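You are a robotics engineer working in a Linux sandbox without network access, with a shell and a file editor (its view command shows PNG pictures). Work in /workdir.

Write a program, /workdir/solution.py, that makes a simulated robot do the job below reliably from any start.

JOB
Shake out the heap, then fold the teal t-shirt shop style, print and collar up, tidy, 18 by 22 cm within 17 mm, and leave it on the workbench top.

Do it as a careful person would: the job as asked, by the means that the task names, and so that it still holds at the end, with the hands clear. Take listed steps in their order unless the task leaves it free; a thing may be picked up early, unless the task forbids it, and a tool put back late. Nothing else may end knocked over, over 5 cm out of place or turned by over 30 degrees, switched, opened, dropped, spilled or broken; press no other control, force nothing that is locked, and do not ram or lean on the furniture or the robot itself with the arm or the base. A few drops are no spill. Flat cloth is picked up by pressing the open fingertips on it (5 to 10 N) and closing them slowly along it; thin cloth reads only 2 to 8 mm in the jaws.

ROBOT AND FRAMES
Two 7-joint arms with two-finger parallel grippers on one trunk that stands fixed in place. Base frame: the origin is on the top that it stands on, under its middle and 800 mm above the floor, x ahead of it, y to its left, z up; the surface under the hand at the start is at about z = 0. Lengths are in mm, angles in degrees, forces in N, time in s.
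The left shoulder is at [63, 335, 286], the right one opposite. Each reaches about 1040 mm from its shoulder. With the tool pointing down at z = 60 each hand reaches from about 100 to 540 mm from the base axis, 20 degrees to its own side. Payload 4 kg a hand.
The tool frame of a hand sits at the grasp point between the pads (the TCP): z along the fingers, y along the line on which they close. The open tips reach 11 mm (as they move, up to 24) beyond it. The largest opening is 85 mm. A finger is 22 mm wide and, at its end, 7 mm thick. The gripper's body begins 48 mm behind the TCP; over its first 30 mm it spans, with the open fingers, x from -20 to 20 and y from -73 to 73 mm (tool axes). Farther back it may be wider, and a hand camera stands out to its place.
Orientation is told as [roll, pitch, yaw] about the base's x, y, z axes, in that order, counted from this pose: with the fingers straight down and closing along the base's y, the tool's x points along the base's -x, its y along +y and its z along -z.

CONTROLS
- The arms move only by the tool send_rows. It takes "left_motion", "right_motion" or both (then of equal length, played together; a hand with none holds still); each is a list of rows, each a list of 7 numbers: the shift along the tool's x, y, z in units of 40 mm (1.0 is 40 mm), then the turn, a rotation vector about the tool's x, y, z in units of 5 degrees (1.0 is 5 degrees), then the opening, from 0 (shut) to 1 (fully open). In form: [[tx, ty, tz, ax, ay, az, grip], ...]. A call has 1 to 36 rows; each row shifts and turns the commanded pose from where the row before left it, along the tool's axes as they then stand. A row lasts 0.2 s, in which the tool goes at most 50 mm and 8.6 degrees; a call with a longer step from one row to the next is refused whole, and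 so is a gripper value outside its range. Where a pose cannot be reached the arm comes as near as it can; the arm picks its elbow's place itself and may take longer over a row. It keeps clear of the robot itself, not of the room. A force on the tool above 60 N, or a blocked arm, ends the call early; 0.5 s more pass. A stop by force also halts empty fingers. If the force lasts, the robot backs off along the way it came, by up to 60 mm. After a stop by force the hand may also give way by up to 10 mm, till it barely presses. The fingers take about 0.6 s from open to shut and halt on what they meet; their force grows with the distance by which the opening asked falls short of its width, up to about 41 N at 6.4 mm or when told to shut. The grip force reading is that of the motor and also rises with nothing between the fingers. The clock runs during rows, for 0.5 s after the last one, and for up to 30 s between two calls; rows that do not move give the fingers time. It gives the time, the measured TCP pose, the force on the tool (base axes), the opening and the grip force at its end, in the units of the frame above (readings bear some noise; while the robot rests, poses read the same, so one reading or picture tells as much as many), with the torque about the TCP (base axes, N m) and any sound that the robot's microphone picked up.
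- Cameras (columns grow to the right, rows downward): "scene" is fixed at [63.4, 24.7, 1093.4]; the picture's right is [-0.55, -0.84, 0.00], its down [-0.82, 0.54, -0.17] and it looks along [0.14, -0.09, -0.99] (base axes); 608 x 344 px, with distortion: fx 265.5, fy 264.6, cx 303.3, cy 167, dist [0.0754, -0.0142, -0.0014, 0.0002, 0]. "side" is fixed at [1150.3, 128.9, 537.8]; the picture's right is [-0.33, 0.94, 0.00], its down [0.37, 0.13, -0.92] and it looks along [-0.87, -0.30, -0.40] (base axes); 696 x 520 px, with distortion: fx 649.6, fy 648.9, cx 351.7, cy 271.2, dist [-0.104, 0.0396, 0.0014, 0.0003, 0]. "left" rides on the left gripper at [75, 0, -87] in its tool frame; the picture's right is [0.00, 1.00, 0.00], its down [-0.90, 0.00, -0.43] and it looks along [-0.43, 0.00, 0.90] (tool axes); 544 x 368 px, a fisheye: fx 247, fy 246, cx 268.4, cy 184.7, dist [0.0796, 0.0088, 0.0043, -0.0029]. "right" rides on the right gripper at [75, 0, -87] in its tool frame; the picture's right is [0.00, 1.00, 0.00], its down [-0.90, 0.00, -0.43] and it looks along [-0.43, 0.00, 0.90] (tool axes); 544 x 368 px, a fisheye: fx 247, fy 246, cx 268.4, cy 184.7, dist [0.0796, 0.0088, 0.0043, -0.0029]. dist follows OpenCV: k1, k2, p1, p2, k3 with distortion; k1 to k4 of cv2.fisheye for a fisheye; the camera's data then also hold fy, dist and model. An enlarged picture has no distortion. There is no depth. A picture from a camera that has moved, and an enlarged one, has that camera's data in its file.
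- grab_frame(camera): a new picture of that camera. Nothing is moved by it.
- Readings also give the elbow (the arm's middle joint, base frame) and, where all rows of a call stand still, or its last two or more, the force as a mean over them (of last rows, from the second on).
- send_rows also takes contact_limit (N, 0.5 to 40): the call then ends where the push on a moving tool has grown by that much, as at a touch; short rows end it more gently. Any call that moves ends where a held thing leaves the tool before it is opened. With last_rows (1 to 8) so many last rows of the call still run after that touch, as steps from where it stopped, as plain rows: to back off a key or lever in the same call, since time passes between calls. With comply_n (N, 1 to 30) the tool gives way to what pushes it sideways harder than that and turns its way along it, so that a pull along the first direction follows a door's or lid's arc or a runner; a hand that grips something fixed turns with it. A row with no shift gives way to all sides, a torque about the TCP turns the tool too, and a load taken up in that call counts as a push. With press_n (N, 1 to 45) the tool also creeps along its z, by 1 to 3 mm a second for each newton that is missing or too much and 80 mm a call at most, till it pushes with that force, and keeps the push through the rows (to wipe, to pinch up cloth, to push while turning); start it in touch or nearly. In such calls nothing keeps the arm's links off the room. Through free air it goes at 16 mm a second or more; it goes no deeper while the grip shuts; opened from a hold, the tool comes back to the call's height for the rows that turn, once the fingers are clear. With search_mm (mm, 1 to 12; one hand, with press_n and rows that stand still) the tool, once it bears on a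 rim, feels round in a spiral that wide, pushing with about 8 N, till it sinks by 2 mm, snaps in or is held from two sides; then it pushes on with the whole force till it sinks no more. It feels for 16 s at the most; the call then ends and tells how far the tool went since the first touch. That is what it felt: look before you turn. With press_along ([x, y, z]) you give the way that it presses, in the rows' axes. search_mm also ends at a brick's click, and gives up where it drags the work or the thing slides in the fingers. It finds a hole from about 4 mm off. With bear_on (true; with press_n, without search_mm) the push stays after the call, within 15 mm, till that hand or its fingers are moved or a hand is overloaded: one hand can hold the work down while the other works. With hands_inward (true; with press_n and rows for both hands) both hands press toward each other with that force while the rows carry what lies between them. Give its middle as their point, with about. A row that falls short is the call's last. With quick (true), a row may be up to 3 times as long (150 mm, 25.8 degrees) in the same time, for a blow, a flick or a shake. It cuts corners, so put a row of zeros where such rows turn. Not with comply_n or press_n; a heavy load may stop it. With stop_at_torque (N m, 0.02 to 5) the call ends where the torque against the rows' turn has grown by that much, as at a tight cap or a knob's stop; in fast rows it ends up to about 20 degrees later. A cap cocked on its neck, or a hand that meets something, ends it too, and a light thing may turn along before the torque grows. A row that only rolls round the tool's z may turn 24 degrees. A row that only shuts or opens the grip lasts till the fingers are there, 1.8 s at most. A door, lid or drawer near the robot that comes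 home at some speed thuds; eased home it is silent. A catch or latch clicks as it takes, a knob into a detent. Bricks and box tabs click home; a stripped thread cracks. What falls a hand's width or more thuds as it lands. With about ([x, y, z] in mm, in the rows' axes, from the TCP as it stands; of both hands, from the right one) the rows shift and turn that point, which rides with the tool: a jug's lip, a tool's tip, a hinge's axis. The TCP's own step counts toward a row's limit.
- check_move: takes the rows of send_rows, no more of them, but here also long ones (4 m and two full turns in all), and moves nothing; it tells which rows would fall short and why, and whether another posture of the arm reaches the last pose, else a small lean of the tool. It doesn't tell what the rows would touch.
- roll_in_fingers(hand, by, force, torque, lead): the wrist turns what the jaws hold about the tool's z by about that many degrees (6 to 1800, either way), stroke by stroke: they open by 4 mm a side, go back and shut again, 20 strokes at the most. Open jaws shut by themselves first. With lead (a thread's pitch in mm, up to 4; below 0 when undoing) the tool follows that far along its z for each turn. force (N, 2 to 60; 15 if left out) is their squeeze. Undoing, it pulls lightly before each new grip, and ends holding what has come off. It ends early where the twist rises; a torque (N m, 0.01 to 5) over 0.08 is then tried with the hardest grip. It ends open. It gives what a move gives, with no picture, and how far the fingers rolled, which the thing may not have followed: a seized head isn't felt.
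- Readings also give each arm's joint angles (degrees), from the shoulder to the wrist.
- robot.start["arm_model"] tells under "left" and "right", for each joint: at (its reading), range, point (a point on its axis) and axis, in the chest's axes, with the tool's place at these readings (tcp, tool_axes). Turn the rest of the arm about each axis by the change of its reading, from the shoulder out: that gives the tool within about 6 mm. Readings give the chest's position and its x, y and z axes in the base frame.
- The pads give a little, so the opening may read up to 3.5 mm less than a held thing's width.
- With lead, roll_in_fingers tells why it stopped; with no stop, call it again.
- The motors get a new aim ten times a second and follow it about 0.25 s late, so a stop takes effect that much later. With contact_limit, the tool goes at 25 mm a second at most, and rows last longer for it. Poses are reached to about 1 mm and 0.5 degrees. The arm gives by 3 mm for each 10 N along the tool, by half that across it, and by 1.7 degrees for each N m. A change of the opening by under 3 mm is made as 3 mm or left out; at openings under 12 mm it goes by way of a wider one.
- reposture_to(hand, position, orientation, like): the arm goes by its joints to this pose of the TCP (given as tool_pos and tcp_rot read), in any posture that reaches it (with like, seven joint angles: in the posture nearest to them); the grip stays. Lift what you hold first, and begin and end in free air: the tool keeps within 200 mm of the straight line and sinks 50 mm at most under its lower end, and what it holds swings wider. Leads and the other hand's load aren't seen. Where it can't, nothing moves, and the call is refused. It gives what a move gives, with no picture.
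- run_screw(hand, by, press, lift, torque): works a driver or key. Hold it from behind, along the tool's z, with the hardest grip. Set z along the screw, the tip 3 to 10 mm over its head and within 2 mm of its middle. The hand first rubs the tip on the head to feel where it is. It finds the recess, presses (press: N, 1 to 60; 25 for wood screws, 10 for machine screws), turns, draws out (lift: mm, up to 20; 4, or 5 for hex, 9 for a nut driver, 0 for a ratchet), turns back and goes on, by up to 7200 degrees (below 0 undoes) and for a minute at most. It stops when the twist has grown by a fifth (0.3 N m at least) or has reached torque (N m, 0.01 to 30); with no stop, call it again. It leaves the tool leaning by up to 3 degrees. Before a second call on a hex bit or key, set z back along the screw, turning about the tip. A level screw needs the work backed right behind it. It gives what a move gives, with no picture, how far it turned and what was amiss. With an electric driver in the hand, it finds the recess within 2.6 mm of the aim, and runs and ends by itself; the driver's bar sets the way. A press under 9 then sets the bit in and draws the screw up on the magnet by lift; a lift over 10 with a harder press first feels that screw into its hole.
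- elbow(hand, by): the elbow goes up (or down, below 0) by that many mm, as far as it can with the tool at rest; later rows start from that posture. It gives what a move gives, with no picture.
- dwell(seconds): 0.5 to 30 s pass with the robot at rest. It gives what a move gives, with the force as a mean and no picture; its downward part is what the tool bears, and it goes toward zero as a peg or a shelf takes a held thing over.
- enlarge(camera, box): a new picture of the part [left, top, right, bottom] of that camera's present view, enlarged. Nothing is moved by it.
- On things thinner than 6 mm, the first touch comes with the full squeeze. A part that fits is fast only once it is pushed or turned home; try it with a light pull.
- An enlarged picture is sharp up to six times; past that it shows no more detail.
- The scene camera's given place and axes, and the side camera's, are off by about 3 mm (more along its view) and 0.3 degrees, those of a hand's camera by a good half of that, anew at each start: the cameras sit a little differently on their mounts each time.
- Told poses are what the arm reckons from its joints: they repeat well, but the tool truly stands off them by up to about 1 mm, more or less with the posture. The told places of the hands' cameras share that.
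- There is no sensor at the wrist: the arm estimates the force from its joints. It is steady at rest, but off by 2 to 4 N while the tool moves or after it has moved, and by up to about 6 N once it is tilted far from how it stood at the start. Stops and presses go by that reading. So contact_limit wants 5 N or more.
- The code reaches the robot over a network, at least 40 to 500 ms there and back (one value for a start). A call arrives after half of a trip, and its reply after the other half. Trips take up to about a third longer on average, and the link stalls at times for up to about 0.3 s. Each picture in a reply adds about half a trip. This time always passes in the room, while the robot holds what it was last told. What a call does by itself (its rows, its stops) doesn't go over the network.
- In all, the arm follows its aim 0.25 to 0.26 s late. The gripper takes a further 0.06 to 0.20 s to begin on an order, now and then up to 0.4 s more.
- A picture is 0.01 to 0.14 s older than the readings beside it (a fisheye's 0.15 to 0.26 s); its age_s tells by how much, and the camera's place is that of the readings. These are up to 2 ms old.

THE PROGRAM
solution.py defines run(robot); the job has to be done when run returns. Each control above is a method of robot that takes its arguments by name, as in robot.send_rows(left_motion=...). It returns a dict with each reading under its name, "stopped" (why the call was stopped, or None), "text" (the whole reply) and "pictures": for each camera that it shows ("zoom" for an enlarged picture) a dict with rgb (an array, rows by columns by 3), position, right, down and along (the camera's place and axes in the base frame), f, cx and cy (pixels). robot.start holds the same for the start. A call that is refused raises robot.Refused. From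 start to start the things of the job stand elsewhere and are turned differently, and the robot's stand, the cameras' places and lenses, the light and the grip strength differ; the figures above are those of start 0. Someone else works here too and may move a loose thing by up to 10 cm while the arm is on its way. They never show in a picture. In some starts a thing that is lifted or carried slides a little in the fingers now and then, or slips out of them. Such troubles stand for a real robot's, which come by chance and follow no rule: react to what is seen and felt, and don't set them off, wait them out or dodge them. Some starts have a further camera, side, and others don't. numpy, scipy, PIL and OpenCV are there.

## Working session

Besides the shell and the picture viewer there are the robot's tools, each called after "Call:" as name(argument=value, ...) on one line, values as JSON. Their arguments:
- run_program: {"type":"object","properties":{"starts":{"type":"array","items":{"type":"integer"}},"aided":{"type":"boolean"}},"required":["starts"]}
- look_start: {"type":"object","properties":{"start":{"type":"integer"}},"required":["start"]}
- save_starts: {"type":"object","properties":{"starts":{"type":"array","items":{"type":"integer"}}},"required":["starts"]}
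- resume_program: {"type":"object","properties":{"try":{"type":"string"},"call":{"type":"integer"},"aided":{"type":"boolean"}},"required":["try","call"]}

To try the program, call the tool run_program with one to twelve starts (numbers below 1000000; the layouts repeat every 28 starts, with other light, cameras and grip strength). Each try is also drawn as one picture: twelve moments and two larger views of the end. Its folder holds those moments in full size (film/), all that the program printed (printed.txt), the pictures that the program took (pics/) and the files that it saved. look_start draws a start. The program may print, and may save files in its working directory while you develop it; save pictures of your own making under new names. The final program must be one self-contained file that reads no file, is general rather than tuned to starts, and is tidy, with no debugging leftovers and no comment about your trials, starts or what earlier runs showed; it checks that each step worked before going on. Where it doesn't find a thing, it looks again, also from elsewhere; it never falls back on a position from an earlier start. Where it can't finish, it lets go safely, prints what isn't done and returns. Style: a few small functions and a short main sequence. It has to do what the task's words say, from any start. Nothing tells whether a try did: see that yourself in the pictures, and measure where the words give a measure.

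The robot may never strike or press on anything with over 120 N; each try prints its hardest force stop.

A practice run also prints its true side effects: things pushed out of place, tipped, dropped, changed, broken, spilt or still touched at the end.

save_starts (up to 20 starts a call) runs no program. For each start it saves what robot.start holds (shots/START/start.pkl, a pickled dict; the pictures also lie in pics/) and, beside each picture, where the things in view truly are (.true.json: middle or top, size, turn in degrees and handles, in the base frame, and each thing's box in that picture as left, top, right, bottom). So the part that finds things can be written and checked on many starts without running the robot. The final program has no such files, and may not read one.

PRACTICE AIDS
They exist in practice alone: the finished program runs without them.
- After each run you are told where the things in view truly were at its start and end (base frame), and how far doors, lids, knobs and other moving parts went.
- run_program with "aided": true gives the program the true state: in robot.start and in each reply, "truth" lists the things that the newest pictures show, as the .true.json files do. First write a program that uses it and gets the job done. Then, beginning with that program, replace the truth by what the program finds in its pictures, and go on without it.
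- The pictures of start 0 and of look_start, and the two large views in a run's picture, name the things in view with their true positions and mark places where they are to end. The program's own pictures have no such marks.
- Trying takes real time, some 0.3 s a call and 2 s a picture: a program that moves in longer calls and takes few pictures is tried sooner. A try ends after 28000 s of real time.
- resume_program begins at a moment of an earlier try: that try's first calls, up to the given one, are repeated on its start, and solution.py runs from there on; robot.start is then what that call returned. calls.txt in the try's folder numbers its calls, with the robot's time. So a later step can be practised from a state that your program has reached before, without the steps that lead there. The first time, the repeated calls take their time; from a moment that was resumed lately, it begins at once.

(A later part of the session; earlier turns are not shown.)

View /workdir/v/a.png

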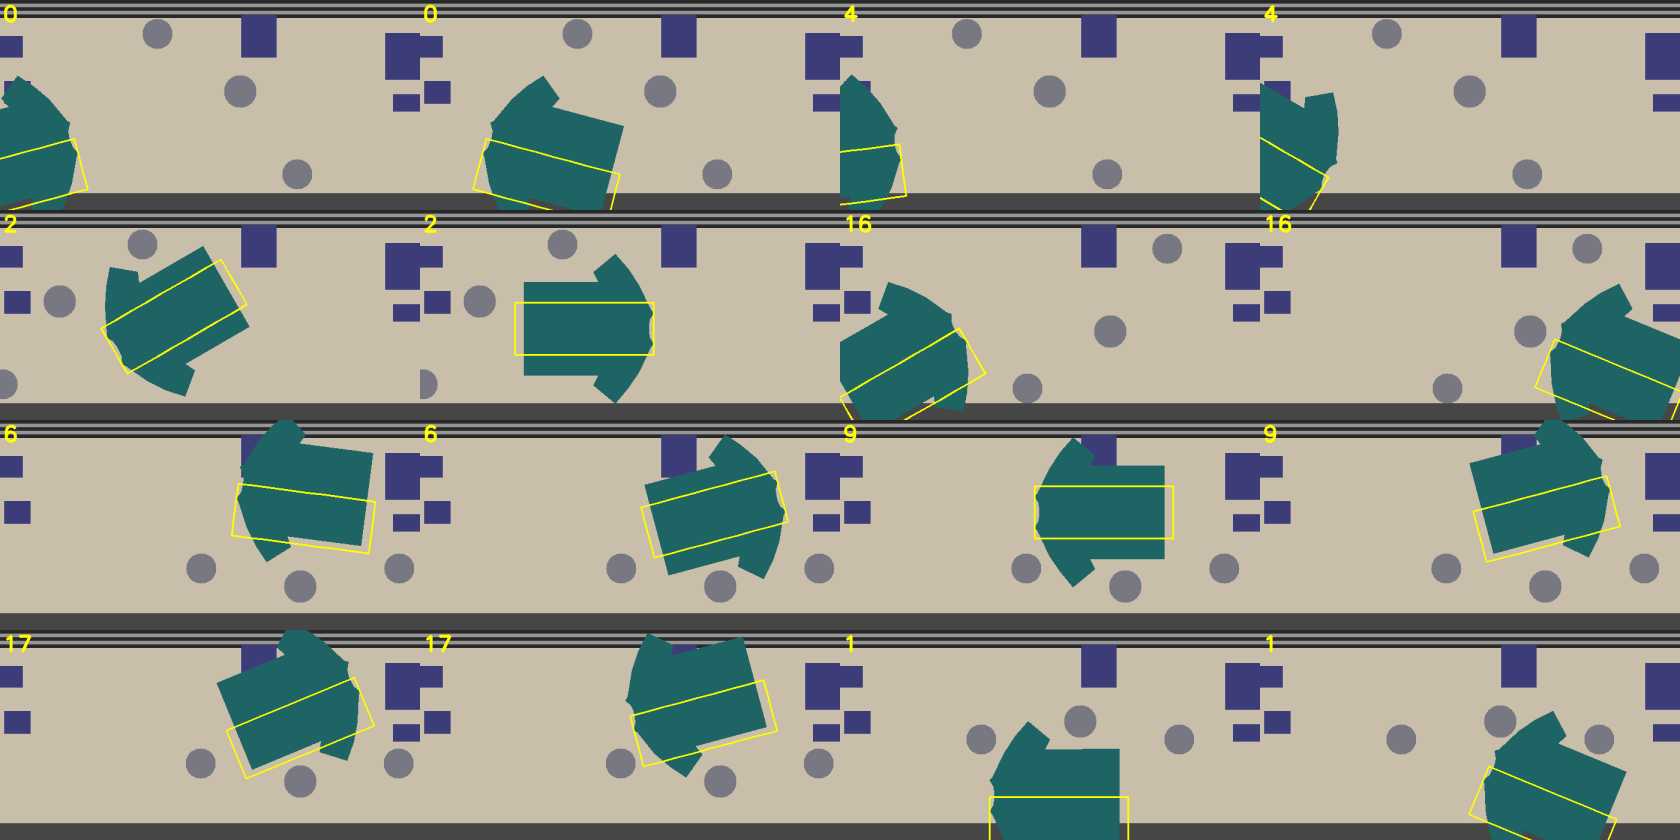

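```bash
cd /workdir; wc -l dev/*.py | tail -50; cat dev/build.sh
```

```text
    12 dev/last.py
    63 dev/log.py
    15 dev/m0.py
    11 dev/m1.py
   134 dev/main.py
   110 dev/mock.py
    13 dev/mont.py
   271 dev/motion.py
   156 dev/motion_old.py
    76 dev/paths.py
   267 dev/plan.py
   128 dev/shirt.py
    16 dev/short.py
    26 dev/sights.py
     7 dev/sub.py
    22 dev/t1.py
     9 dev/t10.py
    27 dev/t11.py
    12 dev/t12.py
    19 dev/t13.py
    11 dev/t14.py
    45 dev/t15.py
    11 dev/t16.py
    17 dev/t17.py
    17 dev/t18.py
    18 dev/t19.py
    18 dev/t2.py
     7 dev/t20.py
    10 dev/t21.py
    18 dev/t22.py
     5 dev/t23.py
    12 dev/t24.py
    23 dev/t3.py
    18 dev/t4.py
    24 dev/t5.py
    22 dev/t6.py
    28 dev/t7.py
    27 dev/t8.py
    23 dev/t9.py
    13 dev/tools.py
   161 dev/vision.py
     1 dev/x0.py
    17 dev/x1.py
    78 dev/x2.py
    10 dev/x3.py
     3 dev/x4.py
    10 dev/x5.py
    18 dev/x6.py
    24 dev/x7.py
  2575 total
#!/bin/sh
cd /workdir/dev
if [ "$1" = final ]; then cat motion.py vision.py shirt.py paths.py plan.py act.py main.py | grep -v '^ *note(\|instrument(robot)' > ../solution.py
else cat motion.py vision.py shirt.py paths.py plan.py act.py main.py log.py $1 > ../solution.py; fi
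```

```bash
cd /workdir; cat dev/motion.py dev/vision.py
```

```text
"""Shakes out a t-shirt, lays it flat on its print, and folds it shop style.

Lengths are in mm and angles in degrees, in the robot's base frame. A "frame" (x, y, angle)
places the shirt's own coordinates on the bench: origin at the back of the neck, y toward the collar.
"""
import contextlib

import cv2
import numpy as np
from scipy.optimize import least_squares
from scipy.spatial.transform import Rotation

HANDS = ("left", "right")
UPPER_ARM, FOREARM, WRIST_TO_TIP = 421.0, 314.0, 333.5
TIP = 24.0                # shut fingertips beyond the TCP
OPEN, PINCH = 85.0, 44.0    # the largest opening, and the one that a pinch begins with
DOWN = np.diag([-1.0, 1.0, -1.0])
UP = np.array([0.0, 0.0, 1.0])
MAST = np.array([(0.0, 0, 0), (0, 0, 90), (-141, 0, 1000)])    # the camera's mast


class Trouble(Exception):
    """A step did not work; the shirt is put down and looked at again."""


class Unfinished(Exception):
    """The job cannot be finished."""


# ---------------------------------------------------------------- geometry

def norm(v):
    return np.linalg.norm(v, axis=-1)


def unit(v):
    return np.asarray(v, float) / np.maximum(norm(v), 1e-9)[..., None]


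def heading(v):
    return np.degrees(np.arctan2(v[..., 1], v[..., 0]))


def toward(angle):
    return np.stack([np.cos(np.radians(angle)), np.sin(np.radians(angle))], -1)


def across(v):
    return np.stack([-v[..., 1], v[..., 0]], -1)


def between(a, b):
    return np.degrees(np.arccos(np.clip((unit(a) * unit(b)).sum(-1), -1, 1)))


def wrap(angle, period=360):
    return (angle + period / 2) % period - period / 2


def over(value):
    return np.maximum(value, 0)


def at(xy, z):
    xy = np.asarray(xy, float)[..., :2]
    return np.concatenate([xy, np.broadcast_to(z, xy.shape[:-1])[..., None]], -1)


def gap(point, a, b):
    """Distance, seen from above, of a point from the stretch between a and b."""
    way, offset = b[..., :2] - a[..., :2], point[..., :2] - a[..., :2]
    share = np.clip((offset * way).sum(-1) / ((way * way).sum(-1) + 1e-9), 0, 1)
    return norm(offset - share[..., None] * way)


def apart(a, b):
    """The least distance between two chains of straight links, each given by its joints."""
    def dot(p, q):
        return np.einsum("...i,...i", p, q)

    u, v = np.diff(a, axis=-2)[..., :, None, :], np.diff(b, axis=-2)[..., None, :, :]
    w = a[..., :-1, None, :] - b[..., None, :-1, :]
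    uu, vv, uv, uw, vw, s = dot(u, u) + 1e-6, dot(v, v) + 1e-6, dot(u, v), dot(u, w), dot(v, w), 0.5
    for _ in range(3):
        t = np.clip((vw + s * uv) / vv, 0, 1)
        s = np.clip((t * uv - uw) / uu, 0, 1)
    return np.sqrt(over(dot(w, w) + s * (s * uu + 2 * uw) + t * (t * vv - 2 * vw - 2 * s * uv)).min((-1, -2)))


def place(frame, points):
    """Points given in a frame (or in many frames), in the base frame; a height is kept."""
    points = np.asarray(points, float)
    x_axis = toward(frame[..., None, 2])
    xy = frame[..., None, :2] + points[:, :1] * x_axis + points[:, 1:2] * across(x_axis)
    return at(xy, points[:, 2]) if points.shape[1] == 3 else xy


def within(frame, points):
    """Base-frame points in a frame's own coordinates."""
    return (np.asarray(points)[..., :2] - frame[:2]) @ toward(frame[2] + np.array([0, 90])).T


def along(polygon, spacing):
    """Evenly spaced points on a closed polygon."""
    return np.vstack([np.linspace(a, b, int(np.ceil(norm(b - a) / spacing)), endpoint=False)
                      for a, b in zip(polygon, np.roll(polygon, -1, 0))])


# ---------------------------------------------------------------- arms

def pose(tip, yaw, lean=(0, 0), opening=0):
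    """Fingertip place, yaw, the way the fingers lean (degrees, as a level vector), opening."""
    p = np.zeros((*np.broadcast_shapes(np.shape(tip)[:-1], np.shape(yaw), np.shape(lean)[:-1]), 7))
    p[..., :3], p[..., 3], p[..., 4:6], p[..., 6] = tip, yaw, lean, opening
    return p


def axes_of(p):
    lean = Rotation.from_rotvec([p[5], -p[4], 0], degrees=True)
    return (lean * Rotation.from_euler("z", p[3], degrees=True)).as_matrix() @ DOWN


def finger_axis(lean):
    angle = np.radians(norm(lean))
    return at(unit(lean) * np.sin(angle)[..., None], -np.cos(angle))


def arm_links(shoulder, tip, lean):
    """An elbow-up arm's joints (palm, wrist, elbow, shoulder) and its strain, 0 where the pose is comfortable."""
    axis = finger_axis(lean)
    wrist = tip - WRIST_TO_TIP * axis
    span, ahead = norm(wrist - shoulder), unit(wrist - shoulder)
    forward = np.clip((UPPER_ARM ** 2 + span ** 2 - FOREARM ** 2) / (2 * span), -UPPER_ARM, UPPER_ARM)
    upward = np.sqrt(UPPER_ARM ** 2 - forward ** 2)
    elbow = shoulder + ahead * forward[..., None] + unit(UP - ahead[..., 2:] * ahead) * upward[..., None]
    outward = unit((tip - shoulder)[..., :2])
    elbow_out, wrist_out = (((joint - shoulder)[..., :2] * outward).sum(-1) for joint in (elbow, wrist))
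    links = np.stack(np.broadcast_arrays(tip - 100 * axis, wrist, elbow, shoulder), -2)
    return links, (over(span - 712) + over(275 - span) + over(200 - wrist_out) + over(35 - elbow_out)
                   + 5 * over(between(wrist - elbow, axis) - 109) + over(105 - apart(links, MAST)))


class Arms:
    def __init__(self, robot):
        self.robot = robot
        self.reading = dict(robot.start)
        model = robot.start["arm_model"]
        self.shoulder = {h: at(model[h]["point"][0], 0) + robot.start["chest position"] for h in HANDS}
        self.base_sign = {h: np.sign(model[h]["axis"][0][2]) for h in HANDS}
        self.wrist_sign = {h: np.sign(np.dot(model[h]["axis"][6], model[h]["tool_axes"][2])) for h in HANDS}
        self.opening = {h: min(self.width(h), OPEN) for h in HANDS}

    def width(self, hand):
        return self.reading[hand + "_gripper_width"]

    def holds(self, hand):
        return self.opening[hand] < 10 and self.width(hand) > 1.2

    def tool(self, hand):
        turn = Rotation.from_euler("xyz", self.reading[hand + "_tcp_rot"], degrees=True)
        return np.array(self.reading[hand + "_tool_pos"], float), turn.as_matrix() @ DOWN

    def wrist(self, hand):
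        tcp, axes = self.tool(hand)
        return tcp - (WRIST_TO_TIP - TIP) * axes[:, 2]

    def bearing(self, hand, xy):
        return heading(np.asarray(xy)[..., :2] - self.shoulder[hand][:2])

    def yaw_range(self, hand, links, lean):
        """The lowest and highest yaw that keep the last joint clear of its ends, however the elbow stands."""
        forearm, axis = links[..., 1, :] - links[..., 2, :], finger_axis(lean)
        bend = forearm - axis * (forearm * axis).sum(-1, keepdims=True)
        middle = self.bearing(hand, links[..., 0, :]) + 180
        skew = wrap(heading(bend + axis * bend[..., 2:] / (1 - axis[..., 2:])) - middle, 180)
        return middle + over(skew) - 150, middle - over(-skew) + 150

    def now(self, hand):
        tcp, axes = self.tool(hand)
        lean = unit(axes[:2, 2]) * between(axes[:, 2], -UP)
        upright = Rotation.from_rotvec([-lean[1], lean[0], 0], degrees=True).as_matrix() @ axes
        by_joint = self.bearing(hand, tcp) + 180 - self.wrist_sign[hand] * self.reading[hand + "_joint angles"][6]
        yaw = by_joint + wrap(heading(-upright[:, 0]) - by_joint)
        return pose(tcp + TIP * axes[:, 2], yaw, lean, self.opening[hand])

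    def bodies(self):
        """The robot and its mast as spheres (x, y, z, radius)."""
        links = [((0, 0, 0), (0, 0, 45), 52), ((35, 0, 90), (-75, 0, 90), 34), (*MAST[1:], 24)]
        for hand in HANDS:
            shoulder, elbow, wrist = self.shoulder[hand], self.reading[hand + "_elbow"], self.wrist(hand)
            links += [(at(shoulder, 0), shoulder, 56), (shoulder, elbow, 66), (elbow, wrist, 66),
                      (wrist, self.tool(hand)[0], 72)]
        return np.array([[*p, radius] for a, b, radius in links for p in np.linspace(a, b, 24)])

    def reach(self, hand, tip, yaw=None, lean=(0, 0), opening=None):
        """The pose at a tip, leaning as near to the wish as the arm's reach allows."""
        tip, extra = np.asarray(tip, float), np.arange(-45, 71, 2.5)
        leans = np.asarray(lean) + extra[:, None] * toward(self.bearing(hand, tip))
        links, strain = arm_links(self.shoulder[hand], tip, leans)
        best = np.argmin(10 * strain + np.abs(extra) + 100 * over(norm(leans) - 38 - tip[2] / 4))
        yaw = np.clip(self.now(hand)[3] if yaw is None else yaw, *self.yaw_range(hand, links[best], leans[best]))
        return pose(tip, yaw, leans[best], self.opening[hand] if opening is None else opening)

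    def send(self, rows, **options):
        self.reading.update(self.robot.send_rows(**{h + "_motion": r for h, r in rows.items()}, **options))
        return self.reading["stopped"]

    def rows(self, hand, poses):
        tcp, axes = self.tool(hand)
        rows = []
        for p in poses:
            new_axes = axes_of(p)
            new_tcp = p[:3] - TIP * new_axes[:, 2]
            turn = Rotation.from_matrix(axes.T @ new_axes).as_rotvec(degrees=True)
            rows.append([*(axes.T @ (new_tcp - tcp) / 40), *(turn / 5), p[6] / OPEN])
            tcp, axes = new_tcp, new_axes
        return np.array(rows).tolist()

    def follow(self, ways, step=44.0, **options):
        """Takes each hand through its list of poses, all hands in time with each other."""
        ways = {h: np.array([self.now(h), *way]) for h, way in ways.items()}
        legs = np.diff(list(ways.values()), axis=1)
        counts = np.maximum(norm(legs[..., :3]) / step, norm(legs[..., 3:6]) / 7).max(0).astype(int) + 1
        paths = {h: np.vstack([np.linspace(way[i], way[i + 1], count + 1)[1:] for i, count in enumerate(counts)])
                 for h, way in ways.items()}
        bearings = [self.bearing(h, path[:, :3] - WRIST_TO_TIP * finger_axis(path[:, 4:6])) for h, path in paths.items()]
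        sweeps = np.append(0, np.abs(wrap(np.diff(bearings))).max(0, initial=0))
        shares = np.cumsum(np.maximum(sweeps / 40, 1 / 35))    # the elbows lag in a sweep, so long ones are split
        calls = np.ceil(shares / shares[-1] * np.ceil(shares[-1]) - 1e-6)
        for call in np.unique(calls):
            if sweeps[calls == call].sum() > 12:
                self.raise_elbows()
            parts = {h: path[calls == call] for h, path in paths.items()}
            self.opening.update({h: part[-1][6] for h, part in parts.items()})
            stopped = self.send({h: self.rows(h, part) for h, part in parts.items()}, **options)
            if stopped and "contact_limit" in options:
                return True
            if stopped or any(norm(self.now(h)[:3] - part[-1][:3]) > 30 for h, part in parts.items()):
                raise Trouble(stopped or "a hand fell short of its aim")
        return False

    def raise_elbows(self):
        for hand in HANDS:
            sideways = across(toward(self.bearing(hand, self.wrist(hand))))
            if abs((self.reading[hand + "_elbow"] - self.shoulder[hand])[:2] @ sideways) > 70:
                self.reading.update(self.robot.elbow(hand=hand, by=200))

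    def swing(self, hand, p):
        """Takes an empty hand to a pose by its joints, elbow up. Tells whether it got there."""
        shoulder, axes = self.shoulder[hand], axes_of(p)
        _, wrist, elbow, _ = arm_links(shoulder, p[:3], p[4:6])[0]
        bearing = self.bearing(hand, wrist)
        like = [self.base_sign[hand] * bearing, between(elbow - shoulder, UP), 0,
                between(elbow - shoulder, wrist - elbow), 0, between(wrist - elbow, axes[:, 2]),
                self.wrist_sign[hand] * wrap(bearing + 180 - p[3])]
        try:
            self.reading.update(self.robot.reposture_to(
                hand=hand, position=(p[:3] - TIP * axes[:, 2]).tolist(), like=np.array(like).tolist(),
                orientation=Rotation.from_matrix(axes @ DOWN).as_euler("xyz", degrees=True).tolist()))
        except self.robot.Refused:
            return False
        return norm(self.now(hand)[:3] - p[:3]) < 30

    def circle(self, hand, goal):
        """Takes an empty hand to a pose on a way round its own base."""
        shoulder, ends = self.shoulder[hand][:2], np.array([self.now(hand), goal])
        way = np.linspace(*ends, 5)
        way[:, :2] = shoulder + (np.linspace(*norm(ends[:, :2] - shoulder), 5)[:, None]
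                                 * toward(np.linspace(*self.bearing(hand, ends), 5)))
        for p in way[1:]:
            self.follow({hand: [self.reach(hand, p[:3], p[3], p[4:6])]})


# ---------------------------------------------------------------- pictures

def project(picture, points):
    """Pixels of base-frame points in a picture; -1 for points that it cannot show."""
    local = (points - picture["position"]) @ np.array([picture["right"], picture["down"], picture["along"]]).T
    depth = np.maximum(local[..., 2], 1e-6)
    x, y = local[..., 0] / depth, local[..., 1] / depth
    r2 = x * x + y * y
    k = picture.get("dist")
    if picture.get("model") == "fisheye":
        angle = np.arctan(np.sqrt(r2))
        scale = angle * np.polyval([*k[3::-1], 1], angle ** 2) / np.sqrt(r2 + 1e-12)
        x, y = x * scale, y * scale
    elif k is not None:
        scale = np.polyval([k[4], k[1], k[0], 1], r2)
        x, y = (x * scale + 2 * k[2] * x * y + k[3] * (r2 + 2 * x * x),
                y * scale + k[2] * (r2 + 2 * y * y) + 2 * k[3] * x * y)
    pixels = np.stack([picture["cx"] + picture["f"] * x, picture["cy"] + picture.get("fy", picture["f"]) * y], -1)
    return np.where((r2 < 3.0)[..., None], pixels, -1)


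class Grid:
    """A square of the bench plane as an image: columns along x, rows along y."""

    def __init__(self, middle, size, cell):
        self.origin, self.cell, self.count = np.asarray(middle[:2], float) - size / 2, cell, int(size / cell)
        self.xy = self.place(np.stack(np.meshgrid(np.arange(self.count), np.arange(self.count)), -1))

    def place(self, cells):
        return self.origin + cells * self.cell

    def cells(self, xy):
        return (np.asarray(xy)[..., :2] - self.origin) / self.cell

    def read(self, image, xy):
        cells = np.clip(np.rint(self.cells(xy)).astype(int), 0, self.count - 1)
        return image[cells[..., 1], cells[..., 0]]

    def warp(self, picture, image, height=0.0):
        pixels = project(picture, at(self.xy, height)).astype(np.float32)
        return cv2.remap(image, pixels, None, cv2.INTER_LINEAR)


def grow(mask, cells):
    """Dilates a mask, or erodes it where cells is below zero."""
    disc = cv2.getStructuringElement(cv2.MORPH_ELLIPSE, (2 * abs(cells) + 1,) * 2)
    return (cv2.dilate if cells > 0 else cv2.erode)(mask.astype(np.uint8), disc) > 0


def largest_part(mask):
    """The largest connected part of a mask, with its holes filled."""
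    contours = cv2.findContours(mask.astype(np.uint8), cv2.RETR_EXTERNAL, cv2.CHAIN_APPROX_NONE)[0]
    part = np.zeros(mask.shape, np.uint8)
    if contours:
        cv2.drawContours(part, [max(contours, key=cv2.contourArea)], -1, 1, -1)
    return part > 0


def convex(mask):
    hull = np.zeros(mask.shape, np.uint8)
    if mask.any():
        cv2.fillConvexPoly(hull, cv2.convexHull(cv2.findNonZero(mask.astype(np.uint8))), 1)
    return hull > 0


def depth_in(mask):
    """Distance in cells from a mask's edge: above zero inside it, below zero outside."""
    inside, outside = (cv2.distanceTransform(m.astype(np.uint8), cv2.DIST_L2, 5) for m in (mask, ~mask))
    return np.where(mask, inside - 0.5, 0.5 - outside)


def is_teal(rgb):
    red, green, blue = np.moveaxis(rgb.astype(np.float32), -1, 0)
    return (green - red > 0.12 * (green + red) + 4) & (np.abs(green - blue) < 0.14 * (green + blue) + 2)


def clear_pixels(picture, bodies):
    """Where a picture shows the room, not the robot (given as spheres) or the lens's rim."""
    rows, columns = picture["rgb"].shape[:2]
    clear = np.zeros((rows, columns), np.uint8)
    clear[2:-2, 2:-2] = 1
    depths = (bodies[:, :3] - picture["position"]) @ picture["along"]
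    for (column, row), depth, radius in zip(project(picture, bodies[:, :3]), depths, bodies[:, 3]):
        if depth > 130 and (column, row) != (-1, -1):
            cv2.circle(clear, (int(column), int(row)), int(picture["f"] * radius / depth), 0, -1)
    if picture.get("model") == "fisheye":
        row, column = np.mgrid[:rows, :columns]
        right, down = (column - picture["cx"]) / picture["f"], (row - picture["cy"]) / picture["f"]
        fingers = (down > 0.1) & ((np.abs(right) > 0.28) | (down > 0.52))
        clear[fingers | (np.hypot(right, down) > 1.15)] = 0
    return clear


class View:
    """Some pictures of the same moment, and the robot's body as it stood then."""

    def __init__(self, pictures, bodies):
        self.pictures = [(p, clear_pixels(p, bodies)) for p in pictures]

    def layers(self, grid, height=0.0):
        """Each picture on a grid: its colours, where they count, and whether a hand's camera took it."""
        for picture, clear in self.pictures:
            yield (grid.warp(picture, picture["rgb"], height), grid.warp(picture, clear, height) > 0,
                   picture.get("model") == "fisheye")


class Bench:
    """The map of the bench. Every picture votes on each cell that it shows.

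    It tells how far a place is from the top's rim (inland), from any thing (free) and from both (room),
    and how far inside the space over the top and the open floor beside it (aloft).
    """

    def __init__(self):
        self.grid = Grid((200, 0), 2400, 6)
        self.bare, self.plain = np.zeros((2, self.grid.count, self.grid.count))
        self.maps = dict.fromkeys(("inland", "free", "room", "aloft"), self.bare - 100)

    def read(self, name, xy):
        return self.grid.read(self.maps[name], xy)

    def spots(self, room, every=3):
        spots = self.grid.xy[::every, ::every].reshape(-1, 2)
        return spots[self.read("room", spots) > room]

    def find_cloth(self, view):
        """The middle of the largest teal patch, or None."""
        teal = np.any([is_teal(rgb) for rgb, _, _ in view.layers(self.grid, 20)], 0)
        patch = largest_part(grow(grow(teal, -2), 2))
        return self.grid.xy[patch].mean(0) if patch.sum() * self.grid.cell ** 2 > 8000 else None

    def add(self, view, cloth_middle):
        for rgb, seen, close in view.layers(self.grid):
            cloth = largest_part(is_teal(rgb) & (norm(self.grid.xy - cloth_middle) < 330))
            colour = np.log(cv2.GaussianBlur(rgb.astype(np.float32), (0, 0), 0.8) + 8)
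            light, tint = colour.mean(-1), colour - colour.mean(-1, keepdims=True)
            slope = np.hypot(*(cv2.Sobel(light, -1, *d) for d in ((1, 0), (0, 1)))) / 8
            seen, cloth = grow(seen, -2), grow(cloth, 3)
            smooth = seen & (slope < 0.025) & ~cloth
            known = self.maps["room"] > 40
            seeds = smooth & (known if known.any() else grow(cloth, 10))
            if seeds.sum() < 150:
                continue
            alike = (norm(tint - np.median(tint[seeds], 0)) < 0.08) & (np.abs(light - np.median(light[seeds])) < 0.42)
            labels = cv2.connectedComponents(grow(grow(smooth & alike, -2), 2).astype(np.uint8), connectivity=4)[1]
            roots = np.bincount(labels[seeds], minlength=labels.max() + 1)
            roots[0] = 0
            bare = grow((roots > 0.3 * roots.max())[labels], 1)
            self.bare = np.clip(self.bare + np.where(bare, 1, np.where(cloth, 0.2, -0.45) * seen) * (1 if close else 0.3), -2, 2)
            self.plain += seen * np.where(slope < 0.04, 1, -1.5)
            self.measure()

    def measure(self):
        top = grow(grow(self.bare > 0, 3), -3)
        hull = convex(largest_part(top))
        air = grow(grow(cv2.blur(np.float32(self.plain > 0), (13, 13)) > 0.7, -14), 19) & ~grow(hull, -3)
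        space = largest_part(hull | grow(grow(air, -6), 6))
        masks = {"inland": hull, "free": space & (top | air), "room": top & hull, "aloft": space}
        self.maps = {name: depth_in(mask) * self.grid.cell for name, mask in masks.items()}
```

```bash
cd /workdir; cat dev/shirt.py dev/paths.py
```

```text
# ---------------------------------------------------------------- the shirt

def both_sides(half):
    half = np.array(half, float)
    return np.vstack([half, half[::-1] * [-1, 1]])


COLLAR, HEM, SIDE = 13.0, -418.0, 155.0
INSET, TIP_INSET = 26.0, 32.0    # how far inside an edge or a tip the cloth is held
OUTLINE = both_sides([(10, -3), (30, 0), (52, COLLAR), (62, 4), (143, -34), (200, -72), (249, -115),
                      (189, -187), (SIDE, -170), (SIDE, HEM)])
RIM = along(OUTLINE, 6)
BODY = RIM[np.where(RIM[:, 1] > -190, np.abs(RIM[:, 0]) < 120, True)]
HEM_END, SHOULDERS = RIM[RIM[:, 1] < -300], RIM[RIM[:, 1] > -60]
PRINT = np.mgrid[-56:57:4, -212:-95:4].reshape(2, -1).T
COVER = np.vstack([along(OUTLINE, 50), np.mgrid[-90:91:60, -360:-59:60].reshape(2, -1).T])


class Sight:
    """The shirt's silhouette on the bench. The scene camera counts only where no hand's camera sees."""

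    def __init__(self, view, middle):
        self.grid = Grid(middle, 1020, 2)
        teal, seen, light = np.zeros((3, self.grid.count, self.grid.count), np.float32)
        for rgb, clear, close in view.layers(self.grid, 4):
            weight = clear * (1.0 if close else 0.01)
            teal, seen, light = teal + weight * is_teal(rgb), seen + weight, light + weight * rgb[..., 0]
        self.take(largest_part(grow(grow(teal > 0.6 * seen, 4), -4)))
        if self.area:
            self.hidden = (seen[grow(self.mask, 4) & ~self.mask] == 0).mean()
            light /= seen + 1e-6
            self.printed = grow(self.mask, -2) & (light > 1.8 * np.median(light[self.mask]))

    def take(self, mask):
        self.mask, self.area = mask, mask.sum() * self.grid.cell ** 2
        self.depth = cv2.GaussianBlur(depth_in(mask), (0, 0), 1) * self.grid.cell
        if self.area:
            self.middle = self.grid.xy[mask].mean(0)
            self.rim = self.grid.xy[mask & ~grow(mask, -1)]
            self.hull = cv2.convexHull(self.rim.astype(np.float32))[:, 0].astype(float)

    def depth_at(self, xy):
        cells = self.grid.cells(xy).astype(np.float32).reshape(1, -1, 2)
        return cv2.remap(self.depth, cells, None, cv2.INTER_LINEAR, borderMode=cv2.BORDER_REPLICATE)[0]

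    def print_area(self):
        return self.printed.sum() * self.grid.cell ** 2

    def face_up(self, frame):
        return self.grid.read(self.printed, place(frame, PRINT)).mean() > 0.1

    def fit(self, angles=range(0, 360, 4)):
        """The frame, at about one of some angles, in which most of the shirt's outline lies on the silhouette's edge."""
        fits = [least_squares(lambda f: self.depth_at(place(f, RIM)), frame, loss="arctan", f_scale=7,
                              jac=self.slopes, max_nfev=25) for frame in self.guesses(angles)]
        return min(fits, key=lambda fit: fit.cost).x

    def slopes(self, frame):
        steps = np.diag([1, 1, 0.3])
        return np.stack([(self.depth_at(place(frame + d, RIM)) - self.depth_at(place(frame - d, RIM)))
                         / (2 * d.sum()) for d in steps], -1)

    def guesses(self, angles):
        coarse = cv2.GaussianBlur(self.mask.astype(np.float32), (0, 0), 4)[::3, ::3]
        edges = 0.004 * coarse - cv2.Laplacian(coarse, -1)
        centre, found = np.array([0, HEM / 2]), []
        for angle in angles:
            turned = place(np.array([0.0, 0.0, angle]), np.vstack([OUTLINE, (0, 0)]) - centre)
            stencil = np.zeros((101, 101), np.float32)
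            cv2.fillPoly(stencil, [np.rint(turned[:-1] / (3 * self.grid.cell) + 50).astype(np.int32)], 1)
            _, score, _, cell = cv2.minMaxLoc(cv2.filter2D(edges, -1, stencil, borderType=cv2.BORDER_CONSTANT))
            found.append((score, *(self.grid.place(3 * np.array(cell)) + turned[-1]), angle))
        return np.array(sorted(found, reverse=True))[:8, 1:]

    def matches(self, frame, points):
        """The share of some outline points that lie on the silhouette's edge."""
        return (np.abs(self.depth_at(place(frame, points))) < 11).mean()

    def edge(self, frame, mark):
        """The place to pinch the rim near a mark (a point and the way outward there)."""
        point, outward = place(frame, mark[:1])[0], place(frame * (0, 0, 1), mark[1:])[0]
        offsets = self.rim - point
        score = offsets @ outward - (offsets @ across(outward)) ** 2 / 40 - 3 * over(norm(offsets) - 60)
        return self.rim[np.argmax(score)] - INSET * outward

    def bounds(self, frame):
        """The silhouette's lowest and highest x and y in a frame."""
        rim = within(frame, self.rim)
        return rim.min(0), rim.max(0)

    def squared(self, frame):
        """The frame, near a given one, along the sides of the silhouette's rectangle."""
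        angle = frame[2] + wrap(cv2.minAreaRect(self.hull.astype(np.float32))[2] - frame[2], 90)
        low, high = self.bounds(np.array([0, 0, angle]))
        return np.append(place(np.array([0, 0, angle]), [((low[0] + high[0]) / 2, high[1] - COLLAR)])[0], angle)

    def tip(self, point):
        """A place to pinch the tip of cloth at a point of the rim, and the way that the tip points."""
        near = self.grid.xy[self.mask & (norm(self.grid.xy - point) < 45)]
        outward = unit(point - near.mean(0))
        return point - TIP_INSET * outward, outward

    def tips(self):
        """Corners of the silhouette, each with how blunt it is."""
        cover = cv2.GaussianBlur(self.mask.astype(np.float32), (0, 0), 20 / self.grid.cell)
        corners, found = self.hull, []
        while len(corners):
            blunt = self.grid.read(cover, corners)
            found.append((corners[np.argmin(blunt)], blunt.min()))
            corners = corners[norm(corners - found[-1][0]) > 50]
        return found

    def corners(self, frame, near, reach):
        """How to pinch the silhouette's corners near a point of a frame and near its mirror image, if both are there."""
        found = []
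        for point in place(frame, near * np.array([(1, 1), (-1, 1)])):
            corner, blunt = min(self.tips(), key=lambda tip: norm(tip[0] - point) + 300 * tip[1])
            if norm(corner - point) > reach or blunt > 0.42:
                return None
            found.append(self.tip(corner))
        return found

    def ends(self):
        """The two points of the silhouette that lie farthest apart."""
        distance = norm(self.hull[:, None] - self.hull)
        return self.hull[list(np.unravel_index(np.argmax(distance), distance.shape))]


# ---------------------------------------------------------------- paths, in the cloth's frame

WIDTH, LENGTH, TOLERANCE = 180.0, 220.0, 17.0
CREASE = 87.0    # where the sides are folded; the last fold widens the shirt a little
STRIP, HANG = 480.0, 540.0    # the shirt's length when it hangs from a tip, and the hand's height then
SIDE_BEND, TOP_BEND = 9.0, 18.0    # cloth that a fold's bend takes up
MIRROR = np.array([-1, 1])

# Marks: places on the outline, each with the way outward there.
SLEEVE = np.array([(245, -112), (1, 0)])
HEM_CORNER = np.array([(SIDE, HEM), (0.71, -0.71)])
HEM_SIDE = np.array([(SIDE, HEM + 20), (1, 0)])
SHOULDER = np.array([(80, -4), (0.42, 0.91)])


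def grips_at(*marks):
    return np.array([point - TIP_INSET * outward for point, outward in marks])


def laying(grips, shape):
    """Both hands' paths from where the cloth hangs from two grips to where it lies drawn out."""
    onward = across(unit(grips[0] - grips[1]))
    onward *= np.sign((grips[0] - shape.mean(0)) @ onward)
    length = grips[0] @ onward - (shape @ onward).min()
    behind = np.array([length + 30, length - 20, 0.72 * length, 0.48 * length, 0.24 * length, 0])
    return at(grips[:, None] - behind[:, None] * onward, np.maximum(behind, 10))


def turning(start, end):
    """Both hands' paths between two pairs of places, as if they held a bar, and the bar's turn on the way."""
    share = np.linspace(0, 1, 6)[1:-1, None]
    first, last = (pair[0][..., None, :] - pair[1][..., None, :] for pair in (start, end))
    turns = wrap(heading(last) - heading(first)) * share[:, 0]
    span = (1 - share) * norm(first[..., :2])[..., None] + share * norm(last[..., :2])[..., None]
    half = at(span * toward(heading(first) + turns), 0) / 2
    middle = sum(weight * (pair[0] + pair[1])[..., None, :] / 2 for weight, pair in ((1 - share, start), (share, end)))
    return middle + half, middle - half, turns


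def arc(start, end, landing, pull=0):
    """A fold's path from a pinch to its landing. A pull first draws the whole shirt outward, away from the landing."""
    way, angles = np.subtract(end, start), np.linspace(0.5, np.pi, 7)
    share, pulled = (1 - np.cos(angles)) / 2, start - pull * unit(way)
    heights = 0.42 * norm(way) * np.sin(angles) + landing * share
    return np.vstack([at(start, 0), at(pulled, 14), at(pulled + share[:, None] * way, heights)])


LAND, PULL = (12, 16, 22), 16


def side_fold(grips, crease, pull=0):
    """The paths that fold a side over along x = crease."""
    return [arc((x, y), (2 * crease - x + np.sign(crease) * SIDE_BEND, y), LAND[int(y > -200)], pull) for x, y in grips]


def plain_side_fold(side, pull=0):
    return side_fold(np.array([(188, -112), (SIDE - INSET, HEM + 25)]) * (side, 1), side * CREASE, pull)


def top_fold(grips):
    """The paths that fold the collar's end down onto the hem."""
    paths = np.array([arc((x, y), (x, 2 * (COLLAR - LENGTH) - y - TOP_BEND), LAND[2]) for x, y in grips])
    paths[:, -1, 1] -= PULL
    return paths


PLAIN_TOP_FOLD = top_fold([(66, -27), (-66, -27)])
HEM_GRIPS = grips_at(HEM_CORNER, HEM_CORNER * MIRROR)

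# The room that the shirt takes: laid down by two far corners, flat, and with its sides folded.
SPREAD = np.vstack([along(both_sides([(235, 0), (190, -260), (90, -310)]), 50),
                    np.mgrid[-150:151:75, -225:-74:75].reshape(2, -1).T])
FLAT = np.clip(COVER, (-225, HEM), 225)
BAND = along(both_sides([(CREASE, COLLAR), (CREASE, HEM - 30)]), 60)
```

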